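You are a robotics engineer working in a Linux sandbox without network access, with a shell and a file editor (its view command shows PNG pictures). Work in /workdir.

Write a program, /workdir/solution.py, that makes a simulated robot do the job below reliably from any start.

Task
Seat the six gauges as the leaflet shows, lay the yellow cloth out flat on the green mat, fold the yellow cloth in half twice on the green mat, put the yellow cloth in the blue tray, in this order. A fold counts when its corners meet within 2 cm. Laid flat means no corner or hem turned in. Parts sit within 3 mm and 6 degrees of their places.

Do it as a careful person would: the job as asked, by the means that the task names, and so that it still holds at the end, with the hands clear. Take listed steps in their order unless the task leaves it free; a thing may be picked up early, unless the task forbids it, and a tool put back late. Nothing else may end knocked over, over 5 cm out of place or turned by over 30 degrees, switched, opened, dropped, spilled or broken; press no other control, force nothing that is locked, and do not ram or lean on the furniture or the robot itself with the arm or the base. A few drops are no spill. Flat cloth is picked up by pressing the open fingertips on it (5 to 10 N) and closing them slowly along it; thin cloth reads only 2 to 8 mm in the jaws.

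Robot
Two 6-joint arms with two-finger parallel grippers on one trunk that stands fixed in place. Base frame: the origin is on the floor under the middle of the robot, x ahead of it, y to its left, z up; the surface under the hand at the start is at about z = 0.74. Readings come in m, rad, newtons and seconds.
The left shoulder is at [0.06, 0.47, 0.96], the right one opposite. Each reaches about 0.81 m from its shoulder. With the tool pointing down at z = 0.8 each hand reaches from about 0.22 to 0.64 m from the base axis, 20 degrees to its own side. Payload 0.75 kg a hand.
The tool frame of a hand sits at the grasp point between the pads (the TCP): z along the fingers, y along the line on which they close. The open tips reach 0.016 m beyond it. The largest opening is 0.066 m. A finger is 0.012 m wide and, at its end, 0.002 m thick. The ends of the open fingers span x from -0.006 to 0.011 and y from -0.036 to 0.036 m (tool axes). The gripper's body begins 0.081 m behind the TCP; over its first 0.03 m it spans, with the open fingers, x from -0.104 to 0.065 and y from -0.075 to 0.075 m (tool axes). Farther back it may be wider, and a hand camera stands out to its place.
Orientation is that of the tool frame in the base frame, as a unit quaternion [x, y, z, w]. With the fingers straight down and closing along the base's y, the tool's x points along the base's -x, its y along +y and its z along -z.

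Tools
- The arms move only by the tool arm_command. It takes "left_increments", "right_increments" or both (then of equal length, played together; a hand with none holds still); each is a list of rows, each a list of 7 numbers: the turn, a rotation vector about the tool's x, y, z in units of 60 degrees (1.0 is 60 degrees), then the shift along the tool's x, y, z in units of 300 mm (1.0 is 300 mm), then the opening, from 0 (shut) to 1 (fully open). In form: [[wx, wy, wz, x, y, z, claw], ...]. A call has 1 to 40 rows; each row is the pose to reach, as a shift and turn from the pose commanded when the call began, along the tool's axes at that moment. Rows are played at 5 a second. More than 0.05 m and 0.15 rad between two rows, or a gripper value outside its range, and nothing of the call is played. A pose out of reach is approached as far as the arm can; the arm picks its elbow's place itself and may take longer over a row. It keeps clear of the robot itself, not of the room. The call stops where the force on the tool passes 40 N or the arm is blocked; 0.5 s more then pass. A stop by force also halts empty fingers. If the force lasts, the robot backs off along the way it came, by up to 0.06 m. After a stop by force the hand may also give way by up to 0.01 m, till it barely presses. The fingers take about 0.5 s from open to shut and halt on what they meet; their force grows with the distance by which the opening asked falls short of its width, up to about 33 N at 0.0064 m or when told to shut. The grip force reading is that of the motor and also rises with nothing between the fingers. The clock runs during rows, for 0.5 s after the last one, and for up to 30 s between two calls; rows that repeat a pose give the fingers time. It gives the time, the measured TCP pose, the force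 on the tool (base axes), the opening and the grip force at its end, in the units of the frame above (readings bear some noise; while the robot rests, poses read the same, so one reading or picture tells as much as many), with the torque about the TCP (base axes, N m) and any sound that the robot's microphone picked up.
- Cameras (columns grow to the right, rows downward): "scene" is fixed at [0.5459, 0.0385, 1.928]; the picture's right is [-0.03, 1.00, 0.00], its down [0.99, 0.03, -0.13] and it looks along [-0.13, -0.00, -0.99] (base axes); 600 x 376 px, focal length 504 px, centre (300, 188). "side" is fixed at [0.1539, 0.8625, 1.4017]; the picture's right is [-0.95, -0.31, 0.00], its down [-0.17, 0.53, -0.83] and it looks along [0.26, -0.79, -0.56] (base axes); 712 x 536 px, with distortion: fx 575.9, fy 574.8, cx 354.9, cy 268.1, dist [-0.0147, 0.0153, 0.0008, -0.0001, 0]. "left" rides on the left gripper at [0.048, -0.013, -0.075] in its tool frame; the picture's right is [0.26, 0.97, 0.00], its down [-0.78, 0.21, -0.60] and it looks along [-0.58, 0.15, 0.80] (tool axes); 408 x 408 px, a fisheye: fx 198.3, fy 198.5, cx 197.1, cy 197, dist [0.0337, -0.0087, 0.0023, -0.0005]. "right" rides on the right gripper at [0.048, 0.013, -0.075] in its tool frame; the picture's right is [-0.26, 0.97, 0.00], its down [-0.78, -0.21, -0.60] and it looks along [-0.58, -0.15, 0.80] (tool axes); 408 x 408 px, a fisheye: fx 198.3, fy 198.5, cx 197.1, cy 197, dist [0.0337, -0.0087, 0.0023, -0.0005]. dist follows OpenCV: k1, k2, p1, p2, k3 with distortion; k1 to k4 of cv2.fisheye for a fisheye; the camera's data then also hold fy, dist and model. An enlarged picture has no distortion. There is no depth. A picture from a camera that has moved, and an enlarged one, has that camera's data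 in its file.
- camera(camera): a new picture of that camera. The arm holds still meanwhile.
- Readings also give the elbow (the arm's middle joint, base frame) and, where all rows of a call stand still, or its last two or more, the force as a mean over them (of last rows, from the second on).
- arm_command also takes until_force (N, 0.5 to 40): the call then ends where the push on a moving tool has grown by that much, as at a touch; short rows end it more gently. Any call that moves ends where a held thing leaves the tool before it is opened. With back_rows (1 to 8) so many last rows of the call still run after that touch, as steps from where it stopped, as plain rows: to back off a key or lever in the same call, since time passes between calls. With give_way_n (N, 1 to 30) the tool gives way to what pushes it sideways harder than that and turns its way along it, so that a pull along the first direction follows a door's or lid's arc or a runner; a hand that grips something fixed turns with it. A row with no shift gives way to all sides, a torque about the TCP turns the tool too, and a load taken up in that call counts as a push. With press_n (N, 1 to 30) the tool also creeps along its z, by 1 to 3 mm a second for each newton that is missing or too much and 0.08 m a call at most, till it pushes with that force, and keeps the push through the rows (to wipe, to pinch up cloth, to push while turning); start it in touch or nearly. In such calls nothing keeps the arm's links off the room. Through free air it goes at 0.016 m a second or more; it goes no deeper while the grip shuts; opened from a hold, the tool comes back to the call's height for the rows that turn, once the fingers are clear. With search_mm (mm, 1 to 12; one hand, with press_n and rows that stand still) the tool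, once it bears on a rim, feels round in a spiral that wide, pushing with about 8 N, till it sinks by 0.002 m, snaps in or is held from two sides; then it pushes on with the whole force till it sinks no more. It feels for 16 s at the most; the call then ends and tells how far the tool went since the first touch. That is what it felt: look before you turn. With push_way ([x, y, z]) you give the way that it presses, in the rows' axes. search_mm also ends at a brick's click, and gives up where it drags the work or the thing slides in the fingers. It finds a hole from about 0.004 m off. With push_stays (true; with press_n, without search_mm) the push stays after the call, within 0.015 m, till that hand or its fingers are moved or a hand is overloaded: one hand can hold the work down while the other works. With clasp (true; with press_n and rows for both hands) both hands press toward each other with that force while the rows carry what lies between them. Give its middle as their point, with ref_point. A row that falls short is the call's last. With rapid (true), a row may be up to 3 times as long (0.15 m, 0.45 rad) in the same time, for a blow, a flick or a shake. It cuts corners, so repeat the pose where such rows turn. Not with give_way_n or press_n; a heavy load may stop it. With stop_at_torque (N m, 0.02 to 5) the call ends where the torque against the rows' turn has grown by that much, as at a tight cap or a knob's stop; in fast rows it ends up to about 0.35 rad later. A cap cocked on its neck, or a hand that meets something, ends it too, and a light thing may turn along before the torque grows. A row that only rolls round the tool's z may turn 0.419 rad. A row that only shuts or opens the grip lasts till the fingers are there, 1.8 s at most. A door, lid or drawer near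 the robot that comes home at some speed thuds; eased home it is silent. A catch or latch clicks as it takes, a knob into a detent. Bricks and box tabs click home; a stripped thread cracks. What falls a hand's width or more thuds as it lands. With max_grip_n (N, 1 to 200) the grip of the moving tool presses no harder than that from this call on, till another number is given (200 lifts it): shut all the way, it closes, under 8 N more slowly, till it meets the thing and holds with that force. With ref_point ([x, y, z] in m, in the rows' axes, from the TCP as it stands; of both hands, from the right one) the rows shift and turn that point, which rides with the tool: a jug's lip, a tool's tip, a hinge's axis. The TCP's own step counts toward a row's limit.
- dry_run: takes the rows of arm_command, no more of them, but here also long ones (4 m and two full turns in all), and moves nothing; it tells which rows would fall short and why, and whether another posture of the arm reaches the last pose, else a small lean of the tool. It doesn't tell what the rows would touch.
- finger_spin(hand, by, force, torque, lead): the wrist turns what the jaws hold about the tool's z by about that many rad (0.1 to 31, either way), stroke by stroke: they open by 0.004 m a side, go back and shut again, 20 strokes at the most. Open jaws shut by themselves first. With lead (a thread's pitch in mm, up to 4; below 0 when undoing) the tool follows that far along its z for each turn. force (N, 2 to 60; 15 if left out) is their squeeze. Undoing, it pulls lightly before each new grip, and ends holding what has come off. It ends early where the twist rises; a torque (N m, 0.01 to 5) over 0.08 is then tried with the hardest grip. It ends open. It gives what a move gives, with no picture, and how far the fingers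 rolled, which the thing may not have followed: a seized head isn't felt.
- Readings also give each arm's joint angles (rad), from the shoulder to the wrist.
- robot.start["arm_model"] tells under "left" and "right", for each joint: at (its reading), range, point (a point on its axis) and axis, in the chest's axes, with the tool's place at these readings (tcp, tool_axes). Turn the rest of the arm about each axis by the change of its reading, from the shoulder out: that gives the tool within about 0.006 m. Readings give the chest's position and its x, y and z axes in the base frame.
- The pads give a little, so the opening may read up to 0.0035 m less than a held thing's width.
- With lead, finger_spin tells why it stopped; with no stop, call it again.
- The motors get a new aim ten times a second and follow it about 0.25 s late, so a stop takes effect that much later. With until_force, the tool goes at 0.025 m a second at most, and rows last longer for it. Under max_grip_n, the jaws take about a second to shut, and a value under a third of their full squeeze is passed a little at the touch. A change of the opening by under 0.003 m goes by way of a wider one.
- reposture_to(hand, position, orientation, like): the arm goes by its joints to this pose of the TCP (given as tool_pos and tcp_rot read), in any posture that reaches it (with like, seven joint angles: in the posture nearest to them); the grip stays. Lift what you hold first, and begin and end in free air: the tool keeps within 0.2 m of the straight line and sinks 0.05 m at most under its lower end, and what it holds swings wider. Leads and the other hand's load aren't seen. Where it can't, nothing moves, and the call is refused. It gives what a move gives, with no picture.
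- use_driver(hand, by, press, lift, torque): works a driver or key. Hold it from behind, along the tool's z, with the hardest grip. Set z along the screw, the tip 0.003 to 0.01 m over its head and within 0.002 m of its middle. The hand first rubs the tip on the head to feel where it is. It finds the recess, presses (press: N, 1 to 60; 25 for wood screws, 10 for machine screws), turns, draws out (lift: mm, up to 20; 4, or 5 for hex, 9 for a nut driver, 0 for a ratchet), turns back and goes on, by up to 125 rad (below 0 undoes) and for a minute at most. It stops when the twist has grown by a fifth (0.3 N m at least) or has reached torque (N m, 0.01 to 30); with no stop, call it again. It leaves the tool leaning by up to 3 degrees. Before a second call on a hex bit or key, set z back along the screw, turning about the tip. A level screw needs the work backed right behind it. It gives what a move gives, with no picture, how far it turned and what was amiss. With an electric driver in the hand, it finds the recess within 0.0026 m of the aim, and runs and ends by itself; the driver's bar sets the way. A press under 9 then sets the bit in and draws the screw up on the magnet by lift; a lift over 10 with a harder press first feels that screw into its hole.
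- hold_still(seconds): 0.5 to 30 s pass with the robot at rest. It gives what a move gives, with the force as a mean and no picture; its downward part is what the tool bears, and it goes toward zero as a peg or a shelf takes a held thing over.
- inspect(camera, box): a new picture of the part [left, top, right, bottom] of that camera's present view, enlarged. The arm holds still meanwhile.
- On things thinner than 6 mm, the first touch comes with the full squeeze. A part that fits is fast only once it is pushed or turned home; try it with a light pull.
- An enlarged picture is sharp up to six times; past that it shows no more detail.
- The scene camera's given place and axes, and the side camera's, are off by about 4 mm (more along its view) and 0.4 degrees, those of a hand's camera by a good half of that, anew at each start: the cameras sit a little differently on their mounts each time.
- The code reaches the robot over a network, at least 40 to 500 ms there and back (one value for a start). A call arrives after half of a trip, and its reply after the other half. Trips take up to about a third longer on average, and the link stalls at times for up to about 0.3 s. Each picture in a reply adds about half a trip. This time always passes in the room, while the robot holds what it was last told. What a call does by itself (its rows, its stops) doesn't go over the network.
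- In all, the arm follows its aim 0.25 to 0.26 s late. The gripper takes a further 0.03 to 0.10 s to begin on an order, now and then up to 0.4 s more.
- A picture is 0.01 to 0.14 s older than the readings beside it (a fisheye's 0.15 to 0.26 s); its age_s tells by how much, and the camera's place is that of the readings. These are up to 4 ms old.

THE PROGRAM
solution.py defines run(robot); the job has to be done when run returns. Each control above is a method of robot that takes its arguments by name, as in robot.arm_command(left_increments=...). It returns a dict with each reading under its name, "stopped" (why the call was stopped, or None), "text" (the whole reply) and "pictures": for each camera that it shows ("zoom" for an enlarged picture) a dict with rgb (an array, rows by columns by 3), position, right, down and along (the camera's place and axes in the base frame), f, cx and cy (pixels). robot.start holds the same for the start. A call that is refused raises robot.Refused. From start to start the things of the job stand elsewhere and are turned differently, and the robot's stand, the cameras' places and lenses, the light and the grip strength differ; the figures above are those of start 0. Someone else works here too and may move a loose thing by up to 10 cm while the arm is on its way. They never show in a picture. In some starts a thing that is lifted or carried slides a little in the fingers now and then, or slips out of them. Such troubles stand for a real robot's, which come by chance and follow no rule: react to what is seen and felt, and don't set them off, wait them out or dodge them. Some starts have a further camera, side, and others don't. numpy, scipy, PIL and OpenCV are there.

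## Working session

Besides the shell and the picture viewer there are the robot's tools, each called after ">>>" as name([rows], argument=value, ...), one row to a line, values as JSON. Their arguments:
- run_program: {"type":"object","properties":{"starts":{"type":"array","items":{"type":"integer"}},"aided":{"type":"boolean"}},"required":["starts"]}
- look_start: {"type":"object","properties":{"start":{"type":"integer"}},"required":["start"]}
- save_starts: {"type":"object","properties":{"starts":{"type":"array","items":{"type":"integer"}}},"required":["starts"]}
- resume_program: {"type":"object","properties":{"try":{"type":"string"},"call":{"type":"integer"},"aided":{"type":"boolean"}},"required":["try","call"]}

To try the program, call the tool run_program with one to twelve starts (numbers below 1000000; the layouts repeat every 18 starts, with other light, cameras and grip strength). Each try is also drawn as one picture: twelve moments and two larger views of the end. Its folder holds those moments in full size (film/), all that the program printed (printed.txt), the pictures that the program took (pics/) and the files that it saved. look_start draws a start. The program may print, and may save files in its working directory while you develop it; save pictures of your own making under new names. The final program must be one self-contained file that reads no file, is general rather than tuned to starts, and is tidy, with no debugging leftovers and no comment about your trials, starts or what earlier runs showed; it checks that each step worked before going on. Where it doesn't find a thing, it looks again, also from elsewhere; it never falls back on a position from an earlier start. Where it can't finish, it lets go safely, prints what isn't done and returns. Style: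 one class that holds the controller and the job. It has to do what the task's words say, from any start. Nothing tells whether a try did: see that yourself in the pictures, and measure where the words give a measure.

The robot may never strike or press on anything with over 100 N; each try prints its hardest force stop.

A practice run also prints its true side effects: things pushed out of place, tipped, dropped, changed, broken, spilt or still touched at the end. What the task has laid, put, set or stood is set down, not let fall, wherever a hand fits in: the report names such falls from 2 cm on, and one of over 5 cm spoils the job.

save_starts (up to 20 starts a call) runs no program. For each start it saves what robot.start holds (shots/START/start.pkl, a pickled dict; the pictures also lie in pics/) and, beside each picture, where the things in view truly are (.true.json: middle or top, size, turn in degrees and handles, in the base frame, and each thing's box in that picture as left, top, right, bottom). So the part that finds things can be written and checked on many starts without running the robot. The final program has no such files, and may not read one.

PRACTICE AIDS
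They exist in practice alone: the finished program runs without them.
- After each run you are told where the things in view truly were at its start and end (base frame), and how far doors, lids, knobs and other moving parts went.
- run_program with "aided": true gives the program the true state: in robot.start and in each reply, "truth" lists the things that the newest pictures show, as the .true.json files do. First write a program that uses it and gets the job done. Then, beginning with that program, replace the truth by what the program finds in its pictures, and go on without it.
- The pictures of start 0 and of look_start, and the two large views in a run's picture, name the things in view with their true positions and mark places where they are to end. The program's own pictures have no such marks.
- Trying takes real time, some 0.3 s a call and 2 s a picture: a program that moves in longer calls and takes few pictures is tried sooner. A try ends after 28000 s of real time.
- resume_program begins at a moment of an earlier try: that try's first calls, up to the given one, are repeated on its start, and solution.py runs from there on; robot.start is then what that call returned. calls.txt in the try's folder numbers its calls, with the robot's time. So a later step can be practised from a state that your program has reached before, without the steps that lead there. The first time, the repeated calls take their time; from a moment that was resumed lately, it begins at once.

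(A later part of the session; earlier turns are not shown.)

```bash
cd /workdir; cat src/p5_cloth.py
```

```text
#BEGIN CONSTANTS
CLOTH_SIDE = 0.30
PINCH_OPENING = 0.05
GATHERED = 0.0038
LIGHT_GRIP = 2.5
FIRM_GRIP = 5
HEM_HOLD = 0.26
HELD_CLOTH = 0.0009
HANG_Z = 1.07
WIDEST_HOLD = 0.262
DRAG_CURVE = ((0.04, 1, 0), (0.3, 0.88, 0.1), (0.55, 0.72, 0.25), (0.76, 0.48, 0.45), (0.9, 0.24, 0.65), (0.98, 0.08, 0.85), (1, 0, 1))
DRAW_IN_CURVE = ((0.04, 0.275), (0.3, 0.238), (0.55, 0.177), (0.75, 0.104), (0.9, 0.05), (1, 0.03), (1.005, 0.019), (1.01, 0.008))
TRAY_TOP = 0.77
TRAY_SIDE = 0.208
CORNER_WEIGHTS = [1.23, -0.45, -0.52, 0.09, -0.1, -0.94, -0.73, -0.28]
Hold = namedtuple("Hold", "middle yaw span axes")
#END CONSTANTS
    # ---------------------------------------------------------------- seeing the cloth

    def find_tray(self, picture):
        """Finds the blue tray, and lists all that stands around the mat as upright posts."""
        points = self.plane(self.mat + [-0.16, -0.62], (200, 220), TRAY_TOP, 0.002)
        red, yellow, light = self.tints(self.mosaic([picture], points))
        labels, count = ndimage.label(cv2.morphologyEx(((yellow < -0.25) & (red < -0.15)).astype(np.uint8), cv2.MORPH_OPEN, disc(1)))
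        boxes = [cv2.minAreaRect(points[labels == label][:, :2].astype(np.float32)) for label in range(1, count + 1)]
        boxes = [box for box in boxes if np.abs(np.array(box[1]) - TRAY_SIDE).max() < 0.025]
        if not boxes:
            raise Trouble("the blue tray is not in view")
        self.tray = np.array(boxes[0][0]), wrap(boxes[0][2], 90)
        rim = [self.tray[0] + TRAY_SIDE * (way(angle) / 2 + slide * way(angle + 90))
               for angle in self.tray[1] + np.arange(0, 360, 90) for slide in np.linspace(-0.5, 0.5, 20)]
        self.around = np.vstack([self.posts(), [(*point, 0.003, TRAY_TOP) for point in rim]])
        self.log("tray", *self.tray, boxes[0][1])  #dbg

    def cloth_mask(self, image, points):
        red, yellow, light = self.tints(image)
        sure = (yellow > 0.6) & (red > -0.08) & (red < 0.45) & (light > 3.3)
        likely = sure | (self.on_mat(points, 0.006) & (red > -0.1) & (yellow > 0.2))
        sure = largest_blob(cv2.morphologyEx(sure.astype(np.uint8), cv2.MORPH_OPEN, disc(2)))
        labels = ndimage.label(cv2.morphologyEx(likely.astype(np.uint8), cv2.MORPH_OPEN, disc(1)))[0]
        return ndimage.binary_fill_holes(np.isin(labels, labels[sure]) & (labels > 0))

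    def look_at_cloth(self):
        """The cloth from above, with both hands out of the way."""
        self.park(*HANDS)
        frame = self.take("scene")
        with contextlib.suppress(Trouble):
            self.find_tray(frame)
        points = self.plane(MAP_ORIGIN, np.array(MAP_SHAPE) // 3, MAT_Z, 3 * MAP_STEP)
        near = np.abs(points[..., :2] - self.mat - [-0.02, -0.15]) < [0.235, 0.5]
        mask = self.cloth_mask(self.mosaic([frame], points) * near.all(-1, keepdims=True), points)
        if mask.sum() * (3 * MAP_STEP) ** 2 < 0.004:
            raise Trouble("the yellow cloth is not in view")
        low, high = points[mask][:, :2].min(0) - 0.03, points[mask][:, :2].max(0) + 0.03
        points = self.plane(low, ((high - low) / MAP_STEP).astype(int), MAT_Z + 0.002)
        image = self.mosaic([frame] + self.take_tiles(low + 0.02, high - 0.02), points)
        cloth = {"image": image, "origin": low, "mask": self.cloth_mask(image, points)}
        cloth["outline"] = low + MAP_STEP * self.smooth_outline(cloth["mask"])
        cloth["middle"] = points[cloth["mask"]][:, :2].mean(0)
        cloth["area"] = cloth["mask"].sum() * MAP_STEP ** 2
        self.dump("cloth", cloth=cloth, truth=self.truth("yellow cloth"), mat=self.mat)  #dbg
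        return cloth

    @staticmethod
    def smooth_outline(mask):
        """A mask's outline in cells, anticlockwise and evenly spaced."""
        outline = ndimage.gaussian_filter1d(outline_of(mask), 1.0, axis=0, mode="wrap")
        if (outline[:, 0] * np.roll(outline[:, 1], -1) - outline[:, 1] * np.roll(outline[:, 0], -1)).sum() < 0:
            outline = outline[::-1]
        outline = np.vstack([outline, outline[:1]])
        run = np.r_[0, np.cumsum(length(np.diff(outline, axis=0)))]
        return np.stack([np.interp(np.arange(0, run[-1] - 0.5), run, column) for column in outline.T], 1)

    def find_tips(self, cloth):
        """The points of the cloth's outline, each with the odds that it is one of the cloth's own corners."""
        outline = self.smooth_outline(cloth["mask"])
        red, _, light = self.tints(cloth["image"], 1.0)
        inside = cv2.erode(cloth["mask"].astype(np.uint8), disc(6)) > 0
        stripes = np.clip(red - np.median(red[cloth["mask"]]) - 0.03, 0, 0.05) / 0.05
        creases = length(np.stack(np.gradient(blur(light, 1.0)), -1))

        def bend(reach):
            ahead, behind = np.roll(outline, -reach, 0) - outline, outline - np.roll(outline, reach, 0)
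            return np.degrees(np.arctan2(behind[:, 0] * ahead[:, 1] - behind[:, 1] * ahead[:, 0], (ahead * behind).sum(1)))

        bends = {reach: bend(reach) for reach in (5, 12, 25, 45)}
        peak = bends[5] + bends[12] + bends[25]
        cells = np.moveaxis(np.indices(inside.shape), 0, -1)
        tips = []
        for index in np.flatnonzero((peak == ndimage.maximum_filter1d(peak, 41, mode="wrap")) & (peak > 70)):
            tip = outline[index]
            sides = [outline[(index + sign * np.arange(4, 41)) % len(outline)] - tip for sign in (1, -1)]
            ways = [unit(side[20] - side[0]) for side in sides]
            inward = heading(ways[0]) + (heading(ways[1]) - heading(ways[0])) % 360 / 2
            along = (cells - tip) @ np.array([way(inward - 45), way(inward + 45)]).T
            cell = inside & (along.max(-1) < 58) & (along.min(-1) > -10)
            near = cell & (along.max(-1) < 40)
            crooked = sum(np.std(side @ [-straight[1], straight[0]]) for side, straight in zip(sides, ways))
            features = [min(bends[5][index], 75) / 30, abs(bends[12][index] - 88) / 30, max(0, 85 - bends[25][index]) / 30,
                        max(0, bends[25][index] - 95) / 30, np.log(crooked + 0.5),
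                        np.sqrt(stripes[cell].mean()) * 5 if cell.any() else 1,
                        np.log(creases[near].mean() * 100 + 0.3) if near.any() else 1, 1.0]
            tips.append({"at": cloth["origin"] + MAP_STEP * tip, "index": index, "inward": inward, "sharp": bends[25][index] > 60,
                         "features": features,  #dbg
                         "odds": 1 / (1 + np.exp(-np.dot(features, CORNER_WEIGHTS)))})
        return tips

    @staticmethod
    def corners_of(cloth, yaw):
        """Where the straight sides of an oblong cloth meet, seen along about this heading:
        near left, near right, far right, far left."""
        outline = cloth["outline"]
        yaw += wrap(cv2.minAreaRect((outline / MAP_STEP).astype(np.float32))[2] - yaw, 90)
        ends = [np.argmax(outline @ way(yaw + angle)) for angle in (45, 135, 225, 315, 45)]
        lines = []
        for first, last in zip(ends, ends[1:]):
            side = np.roll(outline, -first, 0)[:max(4, (last - first) % len(outline))]
            side = side[len(side) // 10:len(side) - len(side) // 10]
            dx, dy, x, y = cv2.fitLine(side.astype(np.float32), cv2.DIST_L1, 0, 1e-4, 1e-3).ravel()
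            lines.append(np.cross([x, y, 1], [x + dx, y + dy, 1]))
        corners = np.cross(lines, np.roll(lines, -1, 0))
        return corners[:, :2] / (corners[:, 2:] + 1e-9)

    def glance(self, hand, picture, point, reach=0.045):
        """The cloth around a point as a hand's camera shows it, placed where the arm reckons its hand to be."""
        points = self.plane(point[:2] - reach, (int(2 * reach / MAP_STEP),) * 2, point[2])
        image = self.mosaic([dict(picture, **self.camera_pose(hand, *self.pose(hand)))], points)
        view = {"image": image, "origin": point[:2] - reach, "mask": self.cloth_mask(image, points)}
        self.trace_mask("g" + hand[0], image, view["mask"])  #dbg
        return view

    # ---------------------------------------------------------------- handling the cloth

    def plan_pinch(self, hand, point, across, inward, least_pitch=14):
        """The best way to pinch at a point, closing along about the heading across: cost and pose.
        The heading inward leads farther onto the cloth."""
        bearing, plans = self.bearing(hand, point), []
        for yaw in bearing + np.arange(-100, 101, 5):
            plans.append((abs(wrap(yaw + 90 - across, 180)) + 0.03 * abs(yaw - bearing), yaw))
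        best = np.inf, None
        for cost, yaw in sorted(plans):
            for pitch in range(least_pitch, 45, 3):
                total = cost + 0.3 * pitch + max(0, pitch - 35)
                if total >= best[0]:
                    break
                pose = self.tips_to(at(point, self.ground(point)), tool_axes(yaw, pitch),
                                    claw=PINCH_OPENING / MAX_OPENING, inward=0.005 * way(inward))
                distance, bend = self.stretch(hand, pose["to"], pose["axes"])
                if (0.26 < distance < 0.565 and 0.4 < bend < 2
                        and self.clearance(pose["to"], pose["axes"], PINCH_OPENING, self.around) > 0.006):
                    best = total, pose
        return best

    def hover_over(self, poses):
        """Brings the fingertips of one or both hands to just above their poses. Returns each hand's picture from there."""
        self.move(**{hand: [dict(pose, to=at(pose["to"], 0.9)), {"by": UP * (pose["to"][2] - 0.865)}] for hand, pose in poses.items()})
        pictures = {hand: self.locate(hand) for hand in poses}
        for hand in poses:
            self.trim(hand)
        return pictures

    def press(self, force, **routes):
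        """Moves hands while they press downward."""
        down = unit(sum(-UP @ self.goal[hand][1] for hand in routes))
        self.move(pace=0.005, rest=0, options={"press_n": force, "push_way": down.tolist()}, **routes)

    def touch_down(self, poses, force=6.5):
        """Presses hovering fingertips on the cloth."""
        self.move(pace=0.012, **{hand: {"to": pose["to"] + UP * 0.005} for hand, pose in poses.items()})
        self.press(force, **{hand: {"rows": 5} for hand in poses})

    def jaws(self, hands, opening, force=200, rows=1):
        """Brings the jaws to an opening; cloth that shifts between them may stop a call on the way."""
        for _ in range(4):
            with contextlib.suppress(Trouble):
                self.move(rest=2, options={"max_grip_n": force}, **{hand: {"claw": opening / MAX_OPENING, "rows": rows} for hand in hands})
                return
            rows = 2
        self.claw.update({hand: opening / MAX_OPENING for hand in hands})

    def lift_off(self, *hands, by=0.025):
        """Raises hands that have pressed on the bench, and takes up the height that the pressing has left them at."""
        with contextlib.suppress(Trouble):
            self.move(pace=0.012, **{hand: {"by": UP * by} for hand in hands})
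        for hand in hands:
            self.aim[hand] = self.aim[hand][0] + UP * (self.pose(hand)[0] - self.goal[hand][0]), self.aim[hand][1]

    def gather(self, hands, force):
        """Closes pressing fingertips along the cloth and lifts it a little. It is held lightly, because
        a hard squeeze leaves kinks."""
        self.trace_tips("pre", hands)  #dbg
        self.jaws(hands, GATHERED, rows=6)
        self.jaws(hands, 0, force)
        self.lift_off(*hands)
        self.log("PINCH", *[f"{h[0]}{self.opening(h) * 1e3:.1f}mm/{self.reading[h + '_finger_force']:.0f}N" for h in hands])  #dbg
        self.trace_tips("pin", hands)  #dbg

    def pinch(self, poses, force, attempts=3):
        """Picks the cloth up with one or both hands. A hand that gets nothing tries again farther in."""
        for attempt in range(attempts):
            if attempt:
                self.move(rest=0, options={"max_grip_n": 200}, **{hand: {"by": UP * 0.03} for hand in poses})
                poses = {hand: dict(pose, to=pose["to"] + at(pose["inward"], 0)) for hand, pose in poses.items()}
            self.hover_over(poses)
            self.touch_down(poses)
            self.gather(poses, force)
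            poses = {hand: pose for hand, pose in poses.items() if self.opening(hand) < HELD_CLOTH}
            if not poses:
                return
        self.check_hold(*poses)

    def check_hold(self, *hands):
        for hand in hands:
            if self.opening(hand) < HELD_CLOTH:
                raise Trouble(f"the {hand} hand does not hold the cloth")

    def within_reach(self, hand, point, axes, reach=0.565):
        """A waypoint for the fingertips with these axes, leant outward or inward only as far as reach demands."""
        across = at(way(self.bearing(hand, point) - 90), 0)
        for lean in sorted(range(-30, 91), key=abs):
            pose = self.tips_to(point, turn(across * np.radians(lean)) @ axes)
            distance, bend = self.stretch(hand, pose["to"], pose["axes"])
            if distance < reach and 0.38 < bend < 2.0:
                if point[2] > 0.86 or (self.clearance(pose["to"], pose["axes"], 0.03, self.around) > 0.005 and (
                        pose["to"] + self.gripper_shape(0.0) @ pose["axes"].T)[:, 2].min() > min(0.755, point[2] - 0.01)):
                    return pose
                break
        raise Trouble(f"the {hand} hand cannot reach {np.round(point, 2)}")

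    @staticmethod
    def hold_of(poses, splay=14, tilt=0):
        """How two hands will hold the cloth after these pinches: wrists splayed apart, fingers tilted outward."""
        left, right = (poses[hand]["to"] + poses[hand]["axes"] @ TIPS for hand in HANDS)
        yaw = wrap(heading(left - right) - 90)
        rolls = {hand: np.clip(wrap(heading(poses[hand]["axes"][:, 1]) - 90 - yaw + 45 * SIDE[hand]), -85, 85) - 45 * SIDE[hand]
                 for hand in HANDS}
        axes = {hand: turn([0, -np.radians(tilt), 0]) @ turn([-np.radians(splay) * SIDE[hand], 0, 0]) @ tool_axes(rolls[hand])
                for hand in HANDS}
        return Hold((left + right)[:2] / 2, yaw, length((left - right)[:2]) - 0.005, axes)

    def abreast(self, hold, path, gap=0.022):
        """Routes for both hands with the cloth between them; a path lists their middle, height and heading."""
        routes = {hand: [self.within_reach(hand, at(middle + way(yaw + 90) * SIDE[hand] * hold.span / 2, z),
                                           turn(UP * np.radians(yaw)) @ hold.axes[hand]) for middle, z, yaw in path]
                  for hand in HANDS}
        if min(self.hand_gap([(pose["to"], pose["axes"]) for pose in pair]) for pair in zip(*routes.values())) < gap:
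            raise Trouble("the hands would come too close")
        return routes

    @staticmethod
    def hang_path(hold, middle, yaw, z):
        """A path that peels the held cloth off the bench and turns it as it comes free."""
        return [(hold.middle + part * (middle - hold.middle), height, hold.yaw + turned * (yaw - hold.yaw))
                for part, height, turned in ((0.05, 0.87, 0.1), (0.2, 0.97, 0.35), (0.55, z, 0.75), (1, z, 1))]

    @staticmethod
    def drag_path(start, end, yaw, drop, low):
        """A path that lays cloth hanging down by drop so that its lowest hem always trails."""
        travel = length(end - start)
        return [(start + unit(end - start) * (ahead * drop + dragged * (travel - drop)), max(low, MAT_Z + height * drop), yaw)
                for ahead, height, dragged in DRAG_CURVE]

    @staticmethod
    def first_feasible(plan, choices):
        """The plan for the first of these choices with which it is within reach."""
        for choice in choices:
            with contextlib.suppress(Trouble):
                return plan(choice)
        raise Trouble("the cloth cannot be laid within reach")

    def let_go(self, *hands):
        """Opens the hands and draws them off; shutting them then tells whether cloth has come along."""
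        for claw in (0.5, 1.0, 1.0):
            axes = {hand: self.goal[hand][1] for hand in hands}
            self.jaws(hands, 0.016)
            self.move(rest=2, **{hand: {"claw": claw, "by": axes[hand][:, 1] * axes[hand][2, 1] * claw * 0.045, "rows": 3} for hand in hands})
            self.move(pace=0.014, rest=0, **{hand: [{"by": -0.017 * axes[hand][:, 2]}, {"by": UP * 0.055}] for hand in hands})
            self.jaws(hands, 0)
            hands = [hand for hand in hands if self.opening(hand) > HELD_CLOTH]
            if not hands:
                return
            self.log("HOOKED", hands)  #dbg
            self.move(pace=0.02, **{hand: {"by": -UP * 0.06} for hand in hands})

    def trail(self, hand):
        """Lets the cloth hang from one hand, then draws it out across the mat toward that hand's side."""
        side, route, now = SIDE[hand], [], self.tips(hand)
        roll = np.clip(wrap(heading(self.goal[hand][1][:, 1]) - 90 - self.bearing(hand, now)), -70, 70)
        path = [at(now, max(now[2], 0.95)), at(now, 1.17)] + [
            at(self.mat + [-0.06, y * side], z) for y, z in ((-0.14, 1.17), (-0.13, 1.08), (-0.03, 0.94), (0.08, 0.81), (0.15 - 0.02 * side, 0.765))]
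        for point in path:
            bearing = self.bearing(hand, point)
            route.append(self.first_feasible(lambda back: self.within_reach(hand, point - at(back * way(bearing), 0), tool_axes(bearing + roll)),
                                             np.arange(0, 0.3, 0.01)))
        self.move(rest=3, **{hand: route[:3]})
        self.move(pace=0.03, **{hand: route[3:]})
        self.let_go(hand)

    def recover_cloth(self):
        """After trouble, lays whatever the hands still hold on the bench, and frees them."""
        holding = [hand for hand in HANDS if self.claw[hand] == 0 and self.opening(hand) > HELD_CLOTH]
        if not holding or max(self.tips(hand)[2] for hand in holding) < 0.83:
            self.let_go(*[hand for hand in HANDS if self.tips(hand)[2] < 0.83] or HANDS)
            return
        other = HANDS[holding[-1] == "left"]
        self.move(**{other: {"claw": 1.0}})
        self.move(**{other: {"by": at(-0.05 * way(self.bearing(other, self.tips(other))), 0.04)}})
        self.park(other)
        self.trail(holding[-1])

    # ---------------------------------------------------------------- laying the cloth flat

    def find_grips(self, cloth):
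        """Places to take hold of. The fingers close along the cloth's outline, and keep far enough
        from its points to leave no kink in a corner."""
        outline, grips = cloth["outline"], []
        spots = [(tip, side * 38) for tip in cloth["tips"] for side in (1, -1)]
        spots += [({"at": outline[index], "index": index, "sharp": False, "odds": 0.0}, 0) for index in range(0, len(outline) - 10, 25)
                  if all(abs(wrap(index - tip["index"], len(outline))) > 50 for tip in cloth["tips"])]
        for spot, slide in spots:
            behind, middle, ahead = outline[(spot["index"] + slide + np.array([-25, 0, 25])) % len(outline)]
            along = heading(ahead - behind)
            point = middle + 0.012 * way(along + 90)
            fingers = (point + np.outer([-0.5, 0.5], PINCH_OPENING * way(along)) - cloth["origin"]) / MAP_STEP
            off = 2 - ndimage.map_coordinates(cloth["mask"].astype(float), fingers.T, order=0).sum()
            kinks = sum(tip["odds"] for tip in cloth["tips"] if length(tip["at"] - point) < 0.03)
            tried = sum(length(point - place) < 0.02 for place in self.tried)
            grips.append(dict(spot, point=point, along=along, worth=spot["odds"] + 0.2 * spot["sharp"] - 0.3 * off - kinks - 0.5 * tried))
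        return grips

    def plan_grip(self, hand, grip):
        return self.plan_pinch(hand, grip["point"], grip["along"], grip["along"] + 90)

    def lane(self, x):
        """A point on the line along which the cloth is laid, this far beyond the mat's middle."""
        return np.array([self.mat[0] + x, np.clip(0, self.mat[1] - 0.012, self.mat[1])])

    def plan_spread(self, hold, span):
        """Paths to hang the cloth from both hands and to lay it on the mat, moving outward."""
        def plan(far):
            start = self.lane(max(-0.2, far - 0.31, 0.28 - self.mat[0]))
            paths = (self.hang_path(hold, self.lane(-0.12), 0, HANG_Z),
                     [(start, HANG_Z, 0)] + self.drag_path(start, self.lane(far), 0, 0.25, MAT_Z + 0.035))
            self.abreast(hold._replace(span=span), paths[0][-1:] + paths[1])
            self.abreast(hold, paths[0])
            return paths

        return self.first_feasible(plan, np.arange(0.14, 0.05, -0.015))

    def choose_pair(self, cloth, grips):
        """The best two grips for opening the cloth further with both hands: their pinches, or None."""
        pairs = []
        for left, right in itertools.permutations(grips, 2):
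            span, yaw = length(left["point"] - right["point"]), wrap(heading(left["point"] - right["point"]) - 90)
            if 0.13 < span < 0.31 and abs(yaw) < 100 and max(left["odds"], right["odds"]) > 0:
                detour = abs(wrap(left["index"] - right["index"], len(cloth["outline"]))) * MAP_STEP / (length(left["at"] - right["at"]) + 1e-3) - 1
                worth = left["worth"] + right["worth"] + max(left["odds"], right["odds"]) / 2 + 2 * min(1.0, span / WIDEST_HOLD)
                pairs.append((worth - min(1.5, 8 * detour) - abs(yaw) / 300 - left["at"][0] - right["at"][0], left, right))
        best = -np.inf, None, None
        for worth, left, right in sorted(pairs, key=lambda pair: -pair[0])[:60]:
            if worth < best[0]:
                break
            (cost, pose), (other_cost, other) = self.plan_grip("left", left), self.plan_grip("right", right)
            worth -= (cost + other_cost) / 150
            if worth > best[0] and self.hand_gap([(one["to"], one["axes"]) for one in (pose, other)]) > 0.025:
                with contextlib.suppress(Trouble):
                    self.plan_spread(self.hold_of({"left": pose, "right": other}), WIDEST_HOLD)
                    best = worth, {"left": pose, "right": other}, (left, right)
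        return best[1:]

    def tauten(self, hold):
        """Parts the hands low over the bench until the cloth between them is about taut, which shows as a growing lag.
        Returns the new hold."""
        def lag():
            left, right = (place + axes @ TIPS for place, axes in map(self.pose, HANDS))
            return hold.span - length(left - right)

        place, lags = [(hold.middle, MAT_Z + 0.06, hold.yaw)], []
        while hold.span < WIDEST_HOLD - 0.005:
            wider = hold._replace(span=min(WIDEST_HOLD, hold.span + 0.009 * bool(lags)))
            try:
                routes = self.abreast(wider, place)
            except Trouble:
                break
            hold = wider
            self.move(pace=0.02, **routes)
            lags.append(lag())
            if lags[-1] > max(0.006, min(lags[-3:]) + 0.005):
                self.log("TAUT", hold.span, np.array(lags[-6:]) * 1e3)  #dbg
                return hold._replace(span=hold.span - lags[-1] - 0.006)
        self.log("WIDE", hold.span, np.array(lags[-6:]) * 1e3)  #dbg
        return hold

    def spread(self, poses):
        """Hangs the cloth from two pinches and lays it outward, which leaves its free hem nearest to the robot."""
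        hold = self.hold_of(poses)
        hang, lay = self.plan_spread(hold, max(hold.span, WIDEST_HOLD))
        self.log("SPREAD span", hold.span, "yaw", hold.yaw, "to", lay[-1][0][0] - self.mat[0])  #dbg
        self.pinch(poses, FIRM_GRIP)
        may_tauten, self.slipped = not self.slipped, True
        if may_tauten:
            hold = self.tauten(hold)
        self.check_hold(*HANDS)
        self.move(pace=0.035, rest=4, **self.abreast(hold, hang))
        self.check_hold(*HANDS)
        self.slipped = False
        self.move(pace=0.025, **self.abreast(hold, lay))
        self.let_go(*HANDS)

    def free_hem(self, cloth):
        """The left and right corner of a whole, straight hem that faces the robot, or None."""
        outline, hems = cloth["outline"], []
        for left, right in itertools.permutations([tip for tip in cloth["tips"] if tip["odds"] > 0.25], 2):
            span, yaw = length(left["at"] - right["at"]), wrap(heading(left["at"] - right["at"]) - 90)
            run = (right["index"] - left["index"]) % len(outline) * MAP_STEP
            skew = max(abs(wrap(left["inward"] - yaw + 45)), abs(wrap(right["inward"] - yaw - 45)))
            if 0.27 < span < 0.315 and run < 0.32 and abs(yaw) < 45 and skew < 25:
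                hems.append((left["odds"] + right["odds"], left["at"], right["at"]))
        self.log("HEMS", *[(round(h[0], 2), round(length(h[1] - h[2]), 3)) for h in hems])  #dbg
        return max(hems, key=lambda hem: hem[0])[1:] if hems else None

    def plan_draw_in(self, corners):
        """Shallow pinches at both corners of a hem, and routes to hang the cloth from them and to lay it toward the robot.
        The hem stays a little slack and the fingers point along the trailing cloth, or it would be creased."""
        yaw = wrap(heading(corners[0] - corners[1]) - 90)
        poses = {hand: self.plan_pinch(hand, corner - 0.001 * way(yaw) - 0.014 * SIDE[hand] * way(yaw + 90), yaw, yaw)[1]
                 for hand, corner in zip(HANDS, corners)}
        if not all(poses.values()):
            raise Trouble("the cloth's corners are out of reach")
        hold = self.hold_of(poses, 8, 40)._replace(span=HEM_HOLD)

        def plan(far):
            start, end = self.lane(far), self.lane(max(-0.145, far - 0.305, 0.325 - self.mat[0]))
            lay = [(start + gone * (end - start), MAT_Z + height, 0) for gone, height in DRAW_IN_CURVE]
            return poses, self.abreast(hold, self.hang_path(hold, start, 0, HANG_Z)), self.abreast(hold, lay)

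        return self.first_feasible(plan, np.arange(0.17, 0.08, -0.015))

    def draw_in(self, poses, hang, lay):
        self.log("DRAW IN")  #dbg
        self.pinch(poses, LIGHT_GRIP)
        self.move(pace=0.035, rest=3, **hang)
        self.check_hold(*HANDS)
        self.move(pace=0.02, **lay)
        self.let_go(*HANDS)

    def fetch(self, grips):
        """Draws the cloth out across the mat with one hand."""
        plans = [(*self.plan_grip(hand, grip), hand, grip) for grip in grips for hand in HANDS
                 if abs(grip["point"][1] - 0.47 * SIDE[hand]) < 0.65]
        plans = [plan for plan in plans if plan[1]]
        if not plans:
            raise Trouble("the yellow cloth is out of reach")
        _, pose, hand, grip = min(plans, key=lambda plan: plan[0] / 150 - plan[3]["worth"])
        self.log("FETCH", hand, grip["odds"])  #dbg
        self.tried.append(grip["point"])
        self.pinch({hand: pose}, FIRM_GRIP)
        self.trail(hand)

    def measure(self, cloth, yaw):
        """An oblong cloth's corners, its sides (near, right, far, left), and how far its outline falls short
        of each corner."""
        corners = self.corners_of(cloth, yaw)
        short = length(cloth["outline"][:, None] - corners).min(0)
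        return corners, length(np.roll(corners, -1, 0) - corners), short

    def lies_flat(self, cloth):
        """Whether the cloth lies on the mat at its full size, with no corner or hem turned in. The limits widen
        a little each time that it has come close."""
        corners, sides, short = self.measure(cloth, 0)
        slack = min(0.02, 0.003 * sum(share > 0.9 for share in self.shares))
        self.log("FLAT?", cloth["area"] / 0.09, sides * 1e3, short * 1e3)  #dbg
        return (cloth["area"] > (0.955 - 2 * slack) * CLOTH_SIDE ** 2 and np.abs(sides - CLOTH_SIDE).max() < 0.018 + slack
                and short.max() < 0.012 + slack / 2 and self.on_mat(corners, -slack).all()
                and abs(wrap(heading(corners[0] - corners[1]) - 90)) < 20)

    def open_further(self, cloth):
        """One move that opens the cloth: by a free hem if there is one, else by two grips, else, or if those
        have got nowhere, by one."""
        cloth = dict(cloth, tips=self.find_tips(cloth))
        self.shares.append(cloth["area"] / CLOTH_SIDE ** 2)
        stuck = len(self.shares) > 3 and self.shares[-1] < 0.55 and np.ptp(self.shares[-3:]) < 0.05
        if stuck:
            self.shares.append(0)
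        corners = self.free_hem(cloth)
        if corners and not self.drawn_in:
            self.drawn_in = True
            self.draw_in(*self.plan_draw_in(corners))
            return
        self.drawn_in = False
        grips = self.find_grips(cloth)
        poses, pair = (None, None) if stuck else self.choose_pair(cloth, grips)
        if poses:
            self.log("PAIR", *[grip["odds"] for grip in pair]); self.trace_pair(pair)  #dbg
            self.tried += [grip["point"] for grip in pair]
            self.spread(poses)
        else:
            self.fetch(grips)
        self.tried.clear()
```

```bash
cd /workdir; diff tmp/p6_step_version.py src/p6_fold.py; cat src/p0_head.py src/p1_arm.py
```

```text
2,3c2,7
< HEM_STEP = 0.008
< HEM_DEPTH = 0.006
---
> HEM_STEP = 0.012
> HEM_DEPTH = 0.005
> CREASE_DEPTH = 0.016
> CREASING_GRIP = 20
> SPAN_SLACK = 0.0
> FAR_PITCH = 8
54,56c58,59
<     def pinch_half_line(self, poses, bias, force, hem=None):
<         """Pinches the cloth with both hands, each set on its half line by the stripe that its own camera shows, less a bias.
<         If the outward direction of a hem is given, the far hand is also set on the very edge of it."""
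---
>     def hover_on_stripe(self, poses, bias):
>         """Brings both hands over the cloth's half line, each set on it by the stripe that its own camera shows, less a bias."""
62,63d64
<             if hem is not None and hand == self.far_hand():
<                 self.log("hem depth", (self.edge_near(view, point, hem) - point[:2]) @ hem * 1e3)  #dbg
66,69d66
<         self.touch_down(poses)
<         for hands in [HANDS] if hem is None else sorted(([hand] for hand in HANDS), key=lambda hands: self.far_hand() not in hands):
<             self.gather(hands, force)
<         self.check_hold(*HANDS)
71c68
<     def plan_drape(self, poses, crease, curve, facing=0, righting=0):
---
>     def plan_drape(self, poses, crease, curve, facing=0, righting=0, slack=0.0):
77,78c74,76
<             def plan(leans):
<                 axes = {hand: turn([0, -np.radians(leans[0]), 0]) @ turn([-np.radians(leans[1] * SIDE[hand] + righting * turned), 0, 0])
---
>             def plan(choice):
>                 gap, tilt, splay = choice
>                 axes = {hand: turn([0, -np.radians(tilt), 0]) @ turn([-np.radians(splay * SIDE[hand] + righting * turned), 0, 0])
81c79
<                 return self.abreast(hold._replace(span=0.99 * hold.span, axes=axes), path, 0.028)
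---
>                 return self.abreast(hold._replace(span=0.99 * hold.span - slack, axes=axes), path, gap)
83c81
<             return self.first_feasible(plan, itertools.product(np.arange(most_tilt, -1, -5), range(0, 15, 2)))
---
>             return self.first_feasible(plan, itertools.product((0.044, 0.036, 0.028), np.arange(most_tilt, -1, -5), range(0, 19, 2)))
99a98
>         self.check_hold(*HANDS)
118c117,119
<         self.pinch_half_line(poses, self.stripe_bias[0] * way(heading(across) - 90), LIGHT_GRIP)
---
>         self.hover_on_stripe(poses, self.stripe_bias[0] * way(heading(across) - 90))
>         self.touch_down(poses)
>         self.gather(HANDS, CREASING_GRIP)
141c142
<         """Drags the strip's upper layer with pressing fingertips until the lower hem just stands out as a hold."""
---
>         """Drags the strip's upper layer with pressing fingertips until it covers the lower one."""
145c146
<             excess = np.interp(part, [0, 1], shorts) - HEM_STEP
---
>             excess = np.interp(part, [0, 1], shorts) - 0.002
159c160
<         for aside, pitch in itertools.product((0, 4, 8), range(least_pitch, max(least_pitch + 5, 33), 2)):
---
>         for pitch, aside in itertools.product(range(least_pitch, 48, 2), (0, 3)):
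166c167
<     def plan_second_fold(self, cloth):
---
>     def plan_second_fold(self, cloth, short):
168c169
<         lower hem and lean over the upper one, so that both rise between them."""
---
>         lower hem, the near ones on the upper layer, which falls short of that hem by so much."""
172,173c173,174
<         poses = {hand: self.plan_edge_pinch(hand, hem - HEM_DEPTH * outward, yaw, 20) if hand == far else
<                  self.plan_edge_pinch(hand, crease - 0.019 * inward, yaw, 44) for hand in HANDS}
---
>         poses = {hand: self.plan_edge_pinch(hand, hem - (HEM_DEPTH + max(0, -short)) * outward, yaw, FAR_PITCH) if hand == far else
>                  self.plan_edge_pinch(hand, crease - CREASE_DEPTH * inward, yaw, 44) for hand in HANDS}
176c177
<         return poses, self.plan_drape(poses, self.crease_place(y, 0.1) + [ahead, 0], SECOND_DRAPE, facing, 10 * SIDE[far]), yaw
---
>         return poses, self.plan_drape(poses, self.crease_place(y, 0.1) + [ahead, 0], SECOND_DRAPE, facing, 10 * SIDE[far], short + SPAN_SLACK), yaw
178,181c179,190
<     def fold_again(self, cloth):
<         """Folds the strip across its middle."""
<         poses, routes, yaw = self.plan_second_fold(cloth)
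<         self.pinch_half_line(poses, self.stripe_bias[1] * way(yaw + 90), 10, way(yaw))
---
>     def fold_again(self, cloth, short):
>         """Folds the strip across its middle. The near hand draws the upper layer back until the far one has the lower hem."""
>         poses, routes, yaw = self.plan_second_fold(cloth, short)
>         far, near = sorted(HANDS, key=lambda hand: hand != self.far_hand())
>         self.hover_on_stripe(poses, self.stripe_bias[1] * way(yaw + 90))
>         self.touch_down({near: poses[near]}, 5)
>         self.press(5, **{near: [{"by": at(min(0, short - HEM_STEP) * way(yaw), 0)}, {"rows": 2}]})
>         self.trace_corners("drawn"); self.trace_tips("drw", [far])  #dbg
>         self.touch_down({far: poses[far]})
>         self.gather([far], 10)
>         self.press(6.5, **{near: [{"by": at(max(0, HEM_STEP - short) * way(yaw), 0)}, {"rows": 2}]})
>         self.gather([near], 10)
"""Seats six gauges in their stand, then spreads, folds and stows the yellow cloth.

The overhead camera makes a map of the bench. Each hand finds its true pose by matching its own
camera against that map, which also calibrates the arm. All places below are in the map's frame.
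"""
import contextlib
import itertools
from collections import namedtuple

import cv2
import numpy as np
from scipy import ndimage, optimize
from scipy.spatial.transform import Rotation

HANDS = ("left", "right")
SIDE = {"left": 1.0, "right": -1.0}
UP = np.array([0.0, 0.0, 1.0])

TABLE_Z = 0.74
MAT_Z = 0.743
MAT_SIZE = np.array([0.38, 0.40])
MAT_COLOUR = np.array([85.0, 130.0, 104.0])
MAP_ORIGIN = np.array([0.15, -0.80])
MAP_SHAPE = (750, 1650)
MAP_STEP = 0.001

MAX_OPENING = 0.066
TIP_LENGTH = 0.016
TIP_CORNER = 0.008
TIPS = np.array([0.002, 0.0, TIP_LENGTH])
WRIST_LENGTH = 0.2
FULL_REACH = 0.582
#CONSTANTS


class Trouble(Exception):
    """A step did not work out."""


def turn(vector):
    """Rotation matrix of a rotation vector."""
    return cv2.Rodrigues(np.asarray(vector, float))[0]


def turn_of(matrix):
    """Rotation vector of a rotation matrix."""
    return Rotation.from_matrix(matrix).as_rotvec()


def tool_axes(yaw, pitch=0.0):
    """Tool pointing down, its fingers leaning by pitch toward the heading yaw (degrees)."""
    return turn(UP * np.radians(yaw)) @ turn([0, -np.radians(pitch), 0]) @ np.diag([-1.0, 1.0, -1.0])


def unit(vector):
    vector = np.asarray(vector, float)
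    return vector / (np.linalg.norm(vector, axis=-1, keepdims=True) + 1e-12)


def length(vector):
    return np.linalg.norm(vector, axis=-1)


def heading(vector):
    return float(np.degrees(np.arctan2(vector[1], vector[0])))


def way(degrees):
    return np.array([np.cos(np.radians(degrees)), np.sin(np.radians(degrees))])


def wrap(degrees, period=360.0):
    return (degrees + period / 2) % period - period / 2


def at(xy, z):
    """Points in the plane, raised to the height z."""
    xy = np.asarray(xy, float)[..., :2]
    return np.concatenate([xy, np.broadcast_to(z, xy.shape[:-1])[..., None]], -1)


def disc(radius):
    return cv2.getStructuringElement(cv2.MORPH_ELLIPSE, (2 * radius + 1, 2 * radius + 1))


def blur(image, sigma):
    return cv2.GaussianBlur(image, (0, 0), sigma)


def largest_blob(mask):
    count, labels, stats, _ = cv2.connectedComponentsWithStats(mask.astype(np.uint8))
    return labels == 1 + stats[1:, 4].argmax() if count > 1 else np.zeros(mask.shape, bool)


def outline_of(mask):
    """The longest outer contour of a mask, as (row, column) points."""
    contours = cv2.findContours(mask.astype(np.uint8), cv2.RETR_EXTERNAL, cv2.CHAIN_APPROX_NONE)[0]
    return max(contours, key=len)[:, 0, ::-1].astype(float)


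class Job:
    """The controller of the two arms and the job that they do."""

    # ---------------------------------------------------------------- arms

    def __init__(self, robot):
        self.robot = robot
        self.reading = robot.start
        self.chain, self.aim, self.goal, self.claw = {}, {}, {}, {}
        self.joints, self.slide, self.offset = {}, {}, {}
        self.error, self.doubt, self.mount = {}, {}, {}
        self.gain, self.frames = {}, {}
        chest = np.array(robot.start["chest position"])
        used = [0, 1, 3, 4, 5, 6]
        for hand in HANDS:
            model = robot.start["arm_model"][hand]
            chain = self.chain[hand] = {
                "at": np.array(model["at"])[used], "range": np.array(model["range"])[used],
                "point": np.array(model["point"])[used] + chest, "axis": unit(np.array(model["axis"])[used]),
                "tcp": np.array(model["tcp"]) + chest,
                "axes": turn(turn_of(np.array(model["tool_axes"]).T))}
            self.aim[hand] = self.goal[hand] = chain["tcp"], chain["axes"]
            self.claw[hand] = min(1.0, self.opening(hand) / MAX_OPENING)
            self.joints[hand] = chain["at"].copy()
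            self.slide[hand], self.offset[hand] = np.zeros(6), np.zeros(3)
            self.error[hand] = np.zeros(18)
            self.doubt[hand] = np.diag(np.r_[0.02, 0.01, 0.015, 0.06, 0.025, 0.05, 0.012, 0.02, 0.02,
                                             [0.002] * 3, [0.006, 0.006, 0.03], [0.008, 0.008, 0.003]] ** 2)
            picture = self.wrap_picture(robot.start["pictures"][hand], hand)
            self.mount[hand] = {"shift": np.zeros(3), "turn": picture["axes"] @ chain["axes"],
                                "place": (picture["place"] - chain["tcp"]) @ chain["axes"]}
        #INIT

    def opening(self, hand):
        return self.reading[hand + "_gripper_width"]

    def forward(self, hand, joints):
        """Tool pose and Jacobian of the arm as its motors know it."""
        chain = self.chain[hand]
        rotation, shift, axes, points = np.eye(3), np.zeros(3), [], []
        for axis, point, angle in zip(chain["axis"], chain["point"], joints - chain["at"]):
            axes.append(rotation @ axis)
            points.append(rotation @ point + shift)
            step = turn(axis * angle)
            shift = shift + rotation @ (point - step @ point)
            rotation = rotation @ step
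        place, axes = rotation @ chain["tcp"] + shift, np.array(axes)
        return place, rotation @ chain["axes"], np.vstack([np.cross(axes, place - np.array(points)).T, axes.T])

    def true_forward(self, hand, joints):
        """The same, corrected by the calibration: joint offsets, sag, tool offset and base offset."""
        error = self.error[hand]
        bent = joints + error[:6]
        bent[[1, 2, 4]] -= error[6:9] * self.forward(hand, joints)[2][2, [1, 2, 4]]
        place, axes, jacobian = self.forward(hand, bent)
        return place + axes @ error[9:12] + error[15:], axes @ turn(error[12:15]), jacobian

    def inverse(self, hand, place, axes, joints, true=True):
        joints = joints.copy()
        for _ in range(40):
            now, now_axes, jacobian = (self.true_forward if true else self.forward)(hand, joints)
            miss = np.r_[place - now, turn_of(axes @ now_axes.T)]
            if np.abs(miss).max() < 3e-5:
                return joints
            step = np.linalg.solve(jacobian.T @ jacobian + 1e-6 * np.eye(6), jacobian.T @ miss)
            joints += step / max(1.0, np.abs(step).max() / 0.3)
        raise Trouble(f"the {hand} hand cannot reach {np.round(place, 2)}")

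    def read_joints(self, hand):
        """Joint angles, refined by the finer reading of the tool's pose."""
        rough = np.array(self.reading[hand + "_joint angles"])[[0, 1, 3, 4, 5, 6]]
        place, axes, jacobian = self.forward(hand, rough)
        miss = np.array(self.reading[hand + "_tool_pos"]) - place
        return rough + jacobian[:3].T @ np.linalg.solve(jacobian[:3] @ jacobian[:3].T + 1e-3 * np.eye(3), miss)

    def pose(self, hand):
        """Where the tool truly is."""
        return self.true_forward(hand, self.read_joints(hand))[:2]

    def learn_pose(self, hand, joints, place, axes, noise):
        """Kalman update of the calibration from one measured tool pose."""
        now, now_axes, jacobian = self.true_forward(hand, joints)
        effect = np.zeros((6, 18))
        effect[:, :6] = jacobian
        effect[:, 6:9] = -jacobian[:, [1, 2, 4]] * jacobian[2, [1, 2, 4]]
        effect[:3, 9:12] = effect[3:, 12:15] = now_axes
        effect[:3, 15:] = np.eye(3)
        doubt = self.doubt[hand] + effect.T @ effect * 1e-7
        gain = doubt @ effect.T @ np.linalg.inv(effect @ doubt @ effect.T + noise)
        self.error[hand] = self.error[hand] + gain @ np.r_[place - now, turn_of(axes @ now_axes.T)]
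        self.doubt[hand] = (np.eye(18) - gain @ effect) @ doubt

    def lag(self, hand, joints, slide):
        """How far each motor's aim must lead its joint to overcome weight and friction."""
        lever = -self.forward(hand, joints)[2][2]
        middle = np.array([2, 12 - 42 * lever[1], -9 + 20 * lever[2], -11, 1 - 45 * lever[4], 5])
        width = np.array([2.5, 4 + 27 * lever[1], 7.5, 0, 3.5, 2.5])
        return (middle + width * slide) * 1e-3

    def stretch(self, hand, place, axes):
        """Distance from shoulder to wrist, and the wrist's bend (below 0 if upward), at a tool pose."""
        wrist = place - WRIST_LENGTH * axes[:, 2] - self.chain[hand]["point"][1]
        distance = length(wrist)
        slope = np.arcsin(wrist[2] / distance) - np.arccos(min(1.0, distance / 0.606))
        forearm = np.r_[np.cos(slope) * unit(wrist[:2]), np.sin(slope)]
        under = np.r_[np.sin(slope) * unit(wrist[:2]), -np.cos(slope)]
        return distance, np.copysign(np.arccos(np.clip(forearm @ axes[:, 2], -1, 1)), under @ axes[:, 2])

    def bearing(self, hand, place):
        return heading(np.asarray(place)[:2] - self.chain[hand]["point"][1][:2])

    def least_pitch(self, hand, place, yaw, limit=0.555, most=80):
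        """The smallest lean with which a place is in easy reach, or None."""
        for pitch in range(most + 1):
            distance, bend = self.stretch(hand, place, tool_axes(yaw, pitch))
            if distance < limit and 0.4 < bend < 2.0:
                return pitch
        return None

    def easy_axes(self, hand, place, yaw=None, pitch=0):
        """A comfortable tool orientation for a place."""
        yaw = self.bearing(hand, place) if yaw is None else yaw
        least = self.least_pitch(hand, place, yaw)
        least = 45 if least is None else least
        while pitch > least and self.stretch(hand, place, tool_axes(yaw, pitch))[1] < 0.4:
            pitch -= 2
        return tool_axes(yaw, max(pitch, least))

    def plan(self, routes, pace):
        """Cuts the hands' waypoints into equally many true poses, all within reach, with their openings."""
        paths = {hand: [] for hand in routes}
        now = {hand: (*self.goal[hand], self.claw[hand]) for hand in routes}
        for points in zip(*routes.values()):
            ends, rows = {}, 1
            for hand, point in zip(routes, points):
                place, axes, claw = now[hand]
                ends[hand] = (np.asarray(point.get("to", place), float) + point.get("by", 0.0),
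                              point.get("axes", axes), point.get("claw", claw))
                rows = max(rows, point.get("rows", 1), length(ends[hand][0] - place) / pace,
                           length(turn_of(axes.T @ ends[hand][1])) / min(0.13, 8 * pace))
            for hand in routes:
                (place, axes, claw), end = now[hand], ends[hand]
                spin = turn_of(axes.T @ end[1])
                for part in np.linspace(0, 1, int(np.ceil(rows - 1e-6)) + 1)[1:]:
                    between, turned = place + part * (end[0] - place), axes @ turn(part * spin)
                    wrist = between - WRIST_LENGTH * turned[:, 2] - self.chain[hand]["point"][1]
                    excess = length(wrist[:2]) - np.sqrt(max(0.0, FULL_REACH ** 2 - wrist[2] ** 2))
                    between[:2] -= max(0.0, excess) * unit(wrist[:2])
                    paths[hand].append((between, turned, claw + part * (end[2] - claw)))
            now = ends
        return paths

    def move(self, pace=0.035, rest=1, options=None, **routes):
        """Moves one or both hands through waypoints. A waypoint may give a place (to), a shift (by),
        an orientation (axes), an opening (claw) and a least number of rows."""
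        routes = {hand: route if isinstance(route, list) else [route] for hand, route in routes.items()}
        paths, aims, ends = self.plan(routes, pace), {}, {}
        for hand, path in paths.items():
            joints, slide = self.joints[hand], self.slide[hand]
            aims[hand] = [(*self.aim[hand], self.claw[hand])]
            for place, axes, claw in path:
                before, joints = joints, self.inverse(hand, place - self.offset[hand], axes, joints)
                if abs(joints[3]) > max(2.3, abs(before[3])):
                    raise Trouble(f"the {hand} wrist would have to flip")
                slide = np.clip(slide + (joints - before) / 0.002, -1, 1)
                aims[hand].append((*self.forward(hand, joints + self.lag(hand, joints, slide))[:2], claw))
            ends[hand] = joints, slide, path[-1][:2]
        for hand in paths:
            self.joints[hand], self.slide[hand], self.goal[hand] = ends[hand]
        self.play(aims, rest, options or {})

    def play(self, aims, rest, options):
        """Sends motor aims as rows; it is trouble if they are stopped or end far from the goal."""
        rows = {hand: [] for hand in aims}
        for pairs in zip(*(zip(aim, aim[1:]) for aim in aims.values())):
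            spins = [turn_of(start[1].T @ end[1]) for start, end in pairs]
            count = max(max(length(end[0] - start[0]) / 0.048, length(spin) / 0.145, 1.0)
                        for (start, end), spin in zip(pairs, spins))
            for hand, (start, end), spin in zip(aims, pairs, spins):
                for part in np.linspace(0, 1, int(np.ceil(count)) + 1)[1:]:
                    rows[hand].append((start[0] + part * (end[0] - start[0]), start[1] @ turn(part * spin),
                                       start[2] + part * (end[2] - start[2])))
        rows = {hand: path + path[-1:] * rest for hand, path in rows.items()}
        for first in range(0, len(next(iter(rows.values()))), 40):
            call = {}
            for hand, path in rows.items():
                place, axes = self.aim[hand]
                call[hand + "_increments"] = [
                    np.r_[turn_of(axes.T @ row[1]) / (np.pi / 3), (row[0] - place) @ axes / 0.3,
                          np.clip(row[2], 0, 1)].tolist() for row in path[first:first + 40]]
            self.reading = self.robot.arm_command(**call, **options)
            for hand, path in rows.items():
                last = path[first:first + 40][-1]
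                self.aim[hand], self.claw[hand] = last[:2], last[2]
            self.trace_call(rows, options)  #dbg
            if self.reading["stopped"] or "out of reach" in self.reading["text"]:
                short = max(length(self.pose(hand)[0] - self.goal[hand][0]) for hand in rows)
                for hand in rows:
                    self.resume(hand, exact=bool(self.reading["stopped"]))
                if self.reading["stopped"] or short > 0.025:
                    raise Trouble(self.reading["stopped"] or "a pose is out of reach")
                return

    def resume(self, hand, exact):
        """Takes up the pose at which a call has left a hand."""
        joints = self.joints[hand] = self.read_joints(hand)
        self.goal[hand], self.offset[hand] = self.pose(hand), np.zeros(3)
        self.aim[hand] = self.forward(hand, joints + (0 if exact else self.lag(hand, joints, 0)))[:2]
        if self.claw[hand] > 0:
            self.claw[hand] = min(1.0, self.opening(hand) / MAX_OPENING)

    def trim(self, hand, point=np.zeros(3), share=1.0):
        """Makes later moves allow for how far a point of the tool rests from where it was sent."""
        (place, axes), (sent, sent_axes, _) = self.pose(hand), self.true_forward(hand, self.joints[hand])
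        self.offset[hand] = self.offset[hand] + share * (place - sent + (axes - sent_axes) @ point - self.offset[hand])

    def regain_posture(self, hand, place, axes):
        """Goes by the joints to a pose in free air, in the arm's usual posture."""
        joints = self.chain[hand]["at"]
        for part in np.linspace(0, 1, 9)[1:]:
            start, start_axes = self.chain[hand]["tcp"], self.chain[hand]["axes"]
            joints = self.inverse(hand, start + part * (place - start), start_axes @ turn(part * turn_of(start_axes.T @ axes)), joints)
        aim = self.forward(hand, joints + self.lag(hand, joints, 0))[:2]
        self.reading = self.robot.reposture_to(hand=hand, position=aim[0].tolist(), like=np.insert(joints, 2, 0).tolist(),
                                               orientation=Rotation.from_matrix(aim[1]).as_quat().tolist())
        self.aim[hand], self.goal[hand], self.joints[hand], self.offset[hand] = aim, (place, axes), joints, np.zeros(3)

    def park(self, *hands):
        """Raises the hands and draws them back out of the overhead camera's view."""
        routes = {}
        for hand in hands:
            place, axes = self.goal[hand]
            raised = at(place, max(place[2], 0.92))
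            if self.stretch(hand, raised, axes)[0] > 0.575:
                raised[:2] -= 0.03 * way(self.bearing(hand, place))
            between = np.array([min(place[0], 0.3), 0.25 * SIDE[hand], 1.04])
            routes[hand] = [{"to": raised}, {"to": between, "axes": self.easy_axes(hand, between)},
                            {"to": np.array([0.15, 0.22 * SIDE[hand], 1.06]), "axes": tool_axes(-70 * SIDE[hand])}]
            if length(place - routes[hand][2]["to"]) < 0.02:
                del routes[hand]
        try:
            if routes:
                self.move(pace=0.045, rest=0, **routes)
        except Trouble:
            for hand, (_, between, parked) in routes.items():
                self.regain_posture(hand, between["to"], between["axes"])
                self.move(pace=0.045, rest=0, **{hand: parked})
```

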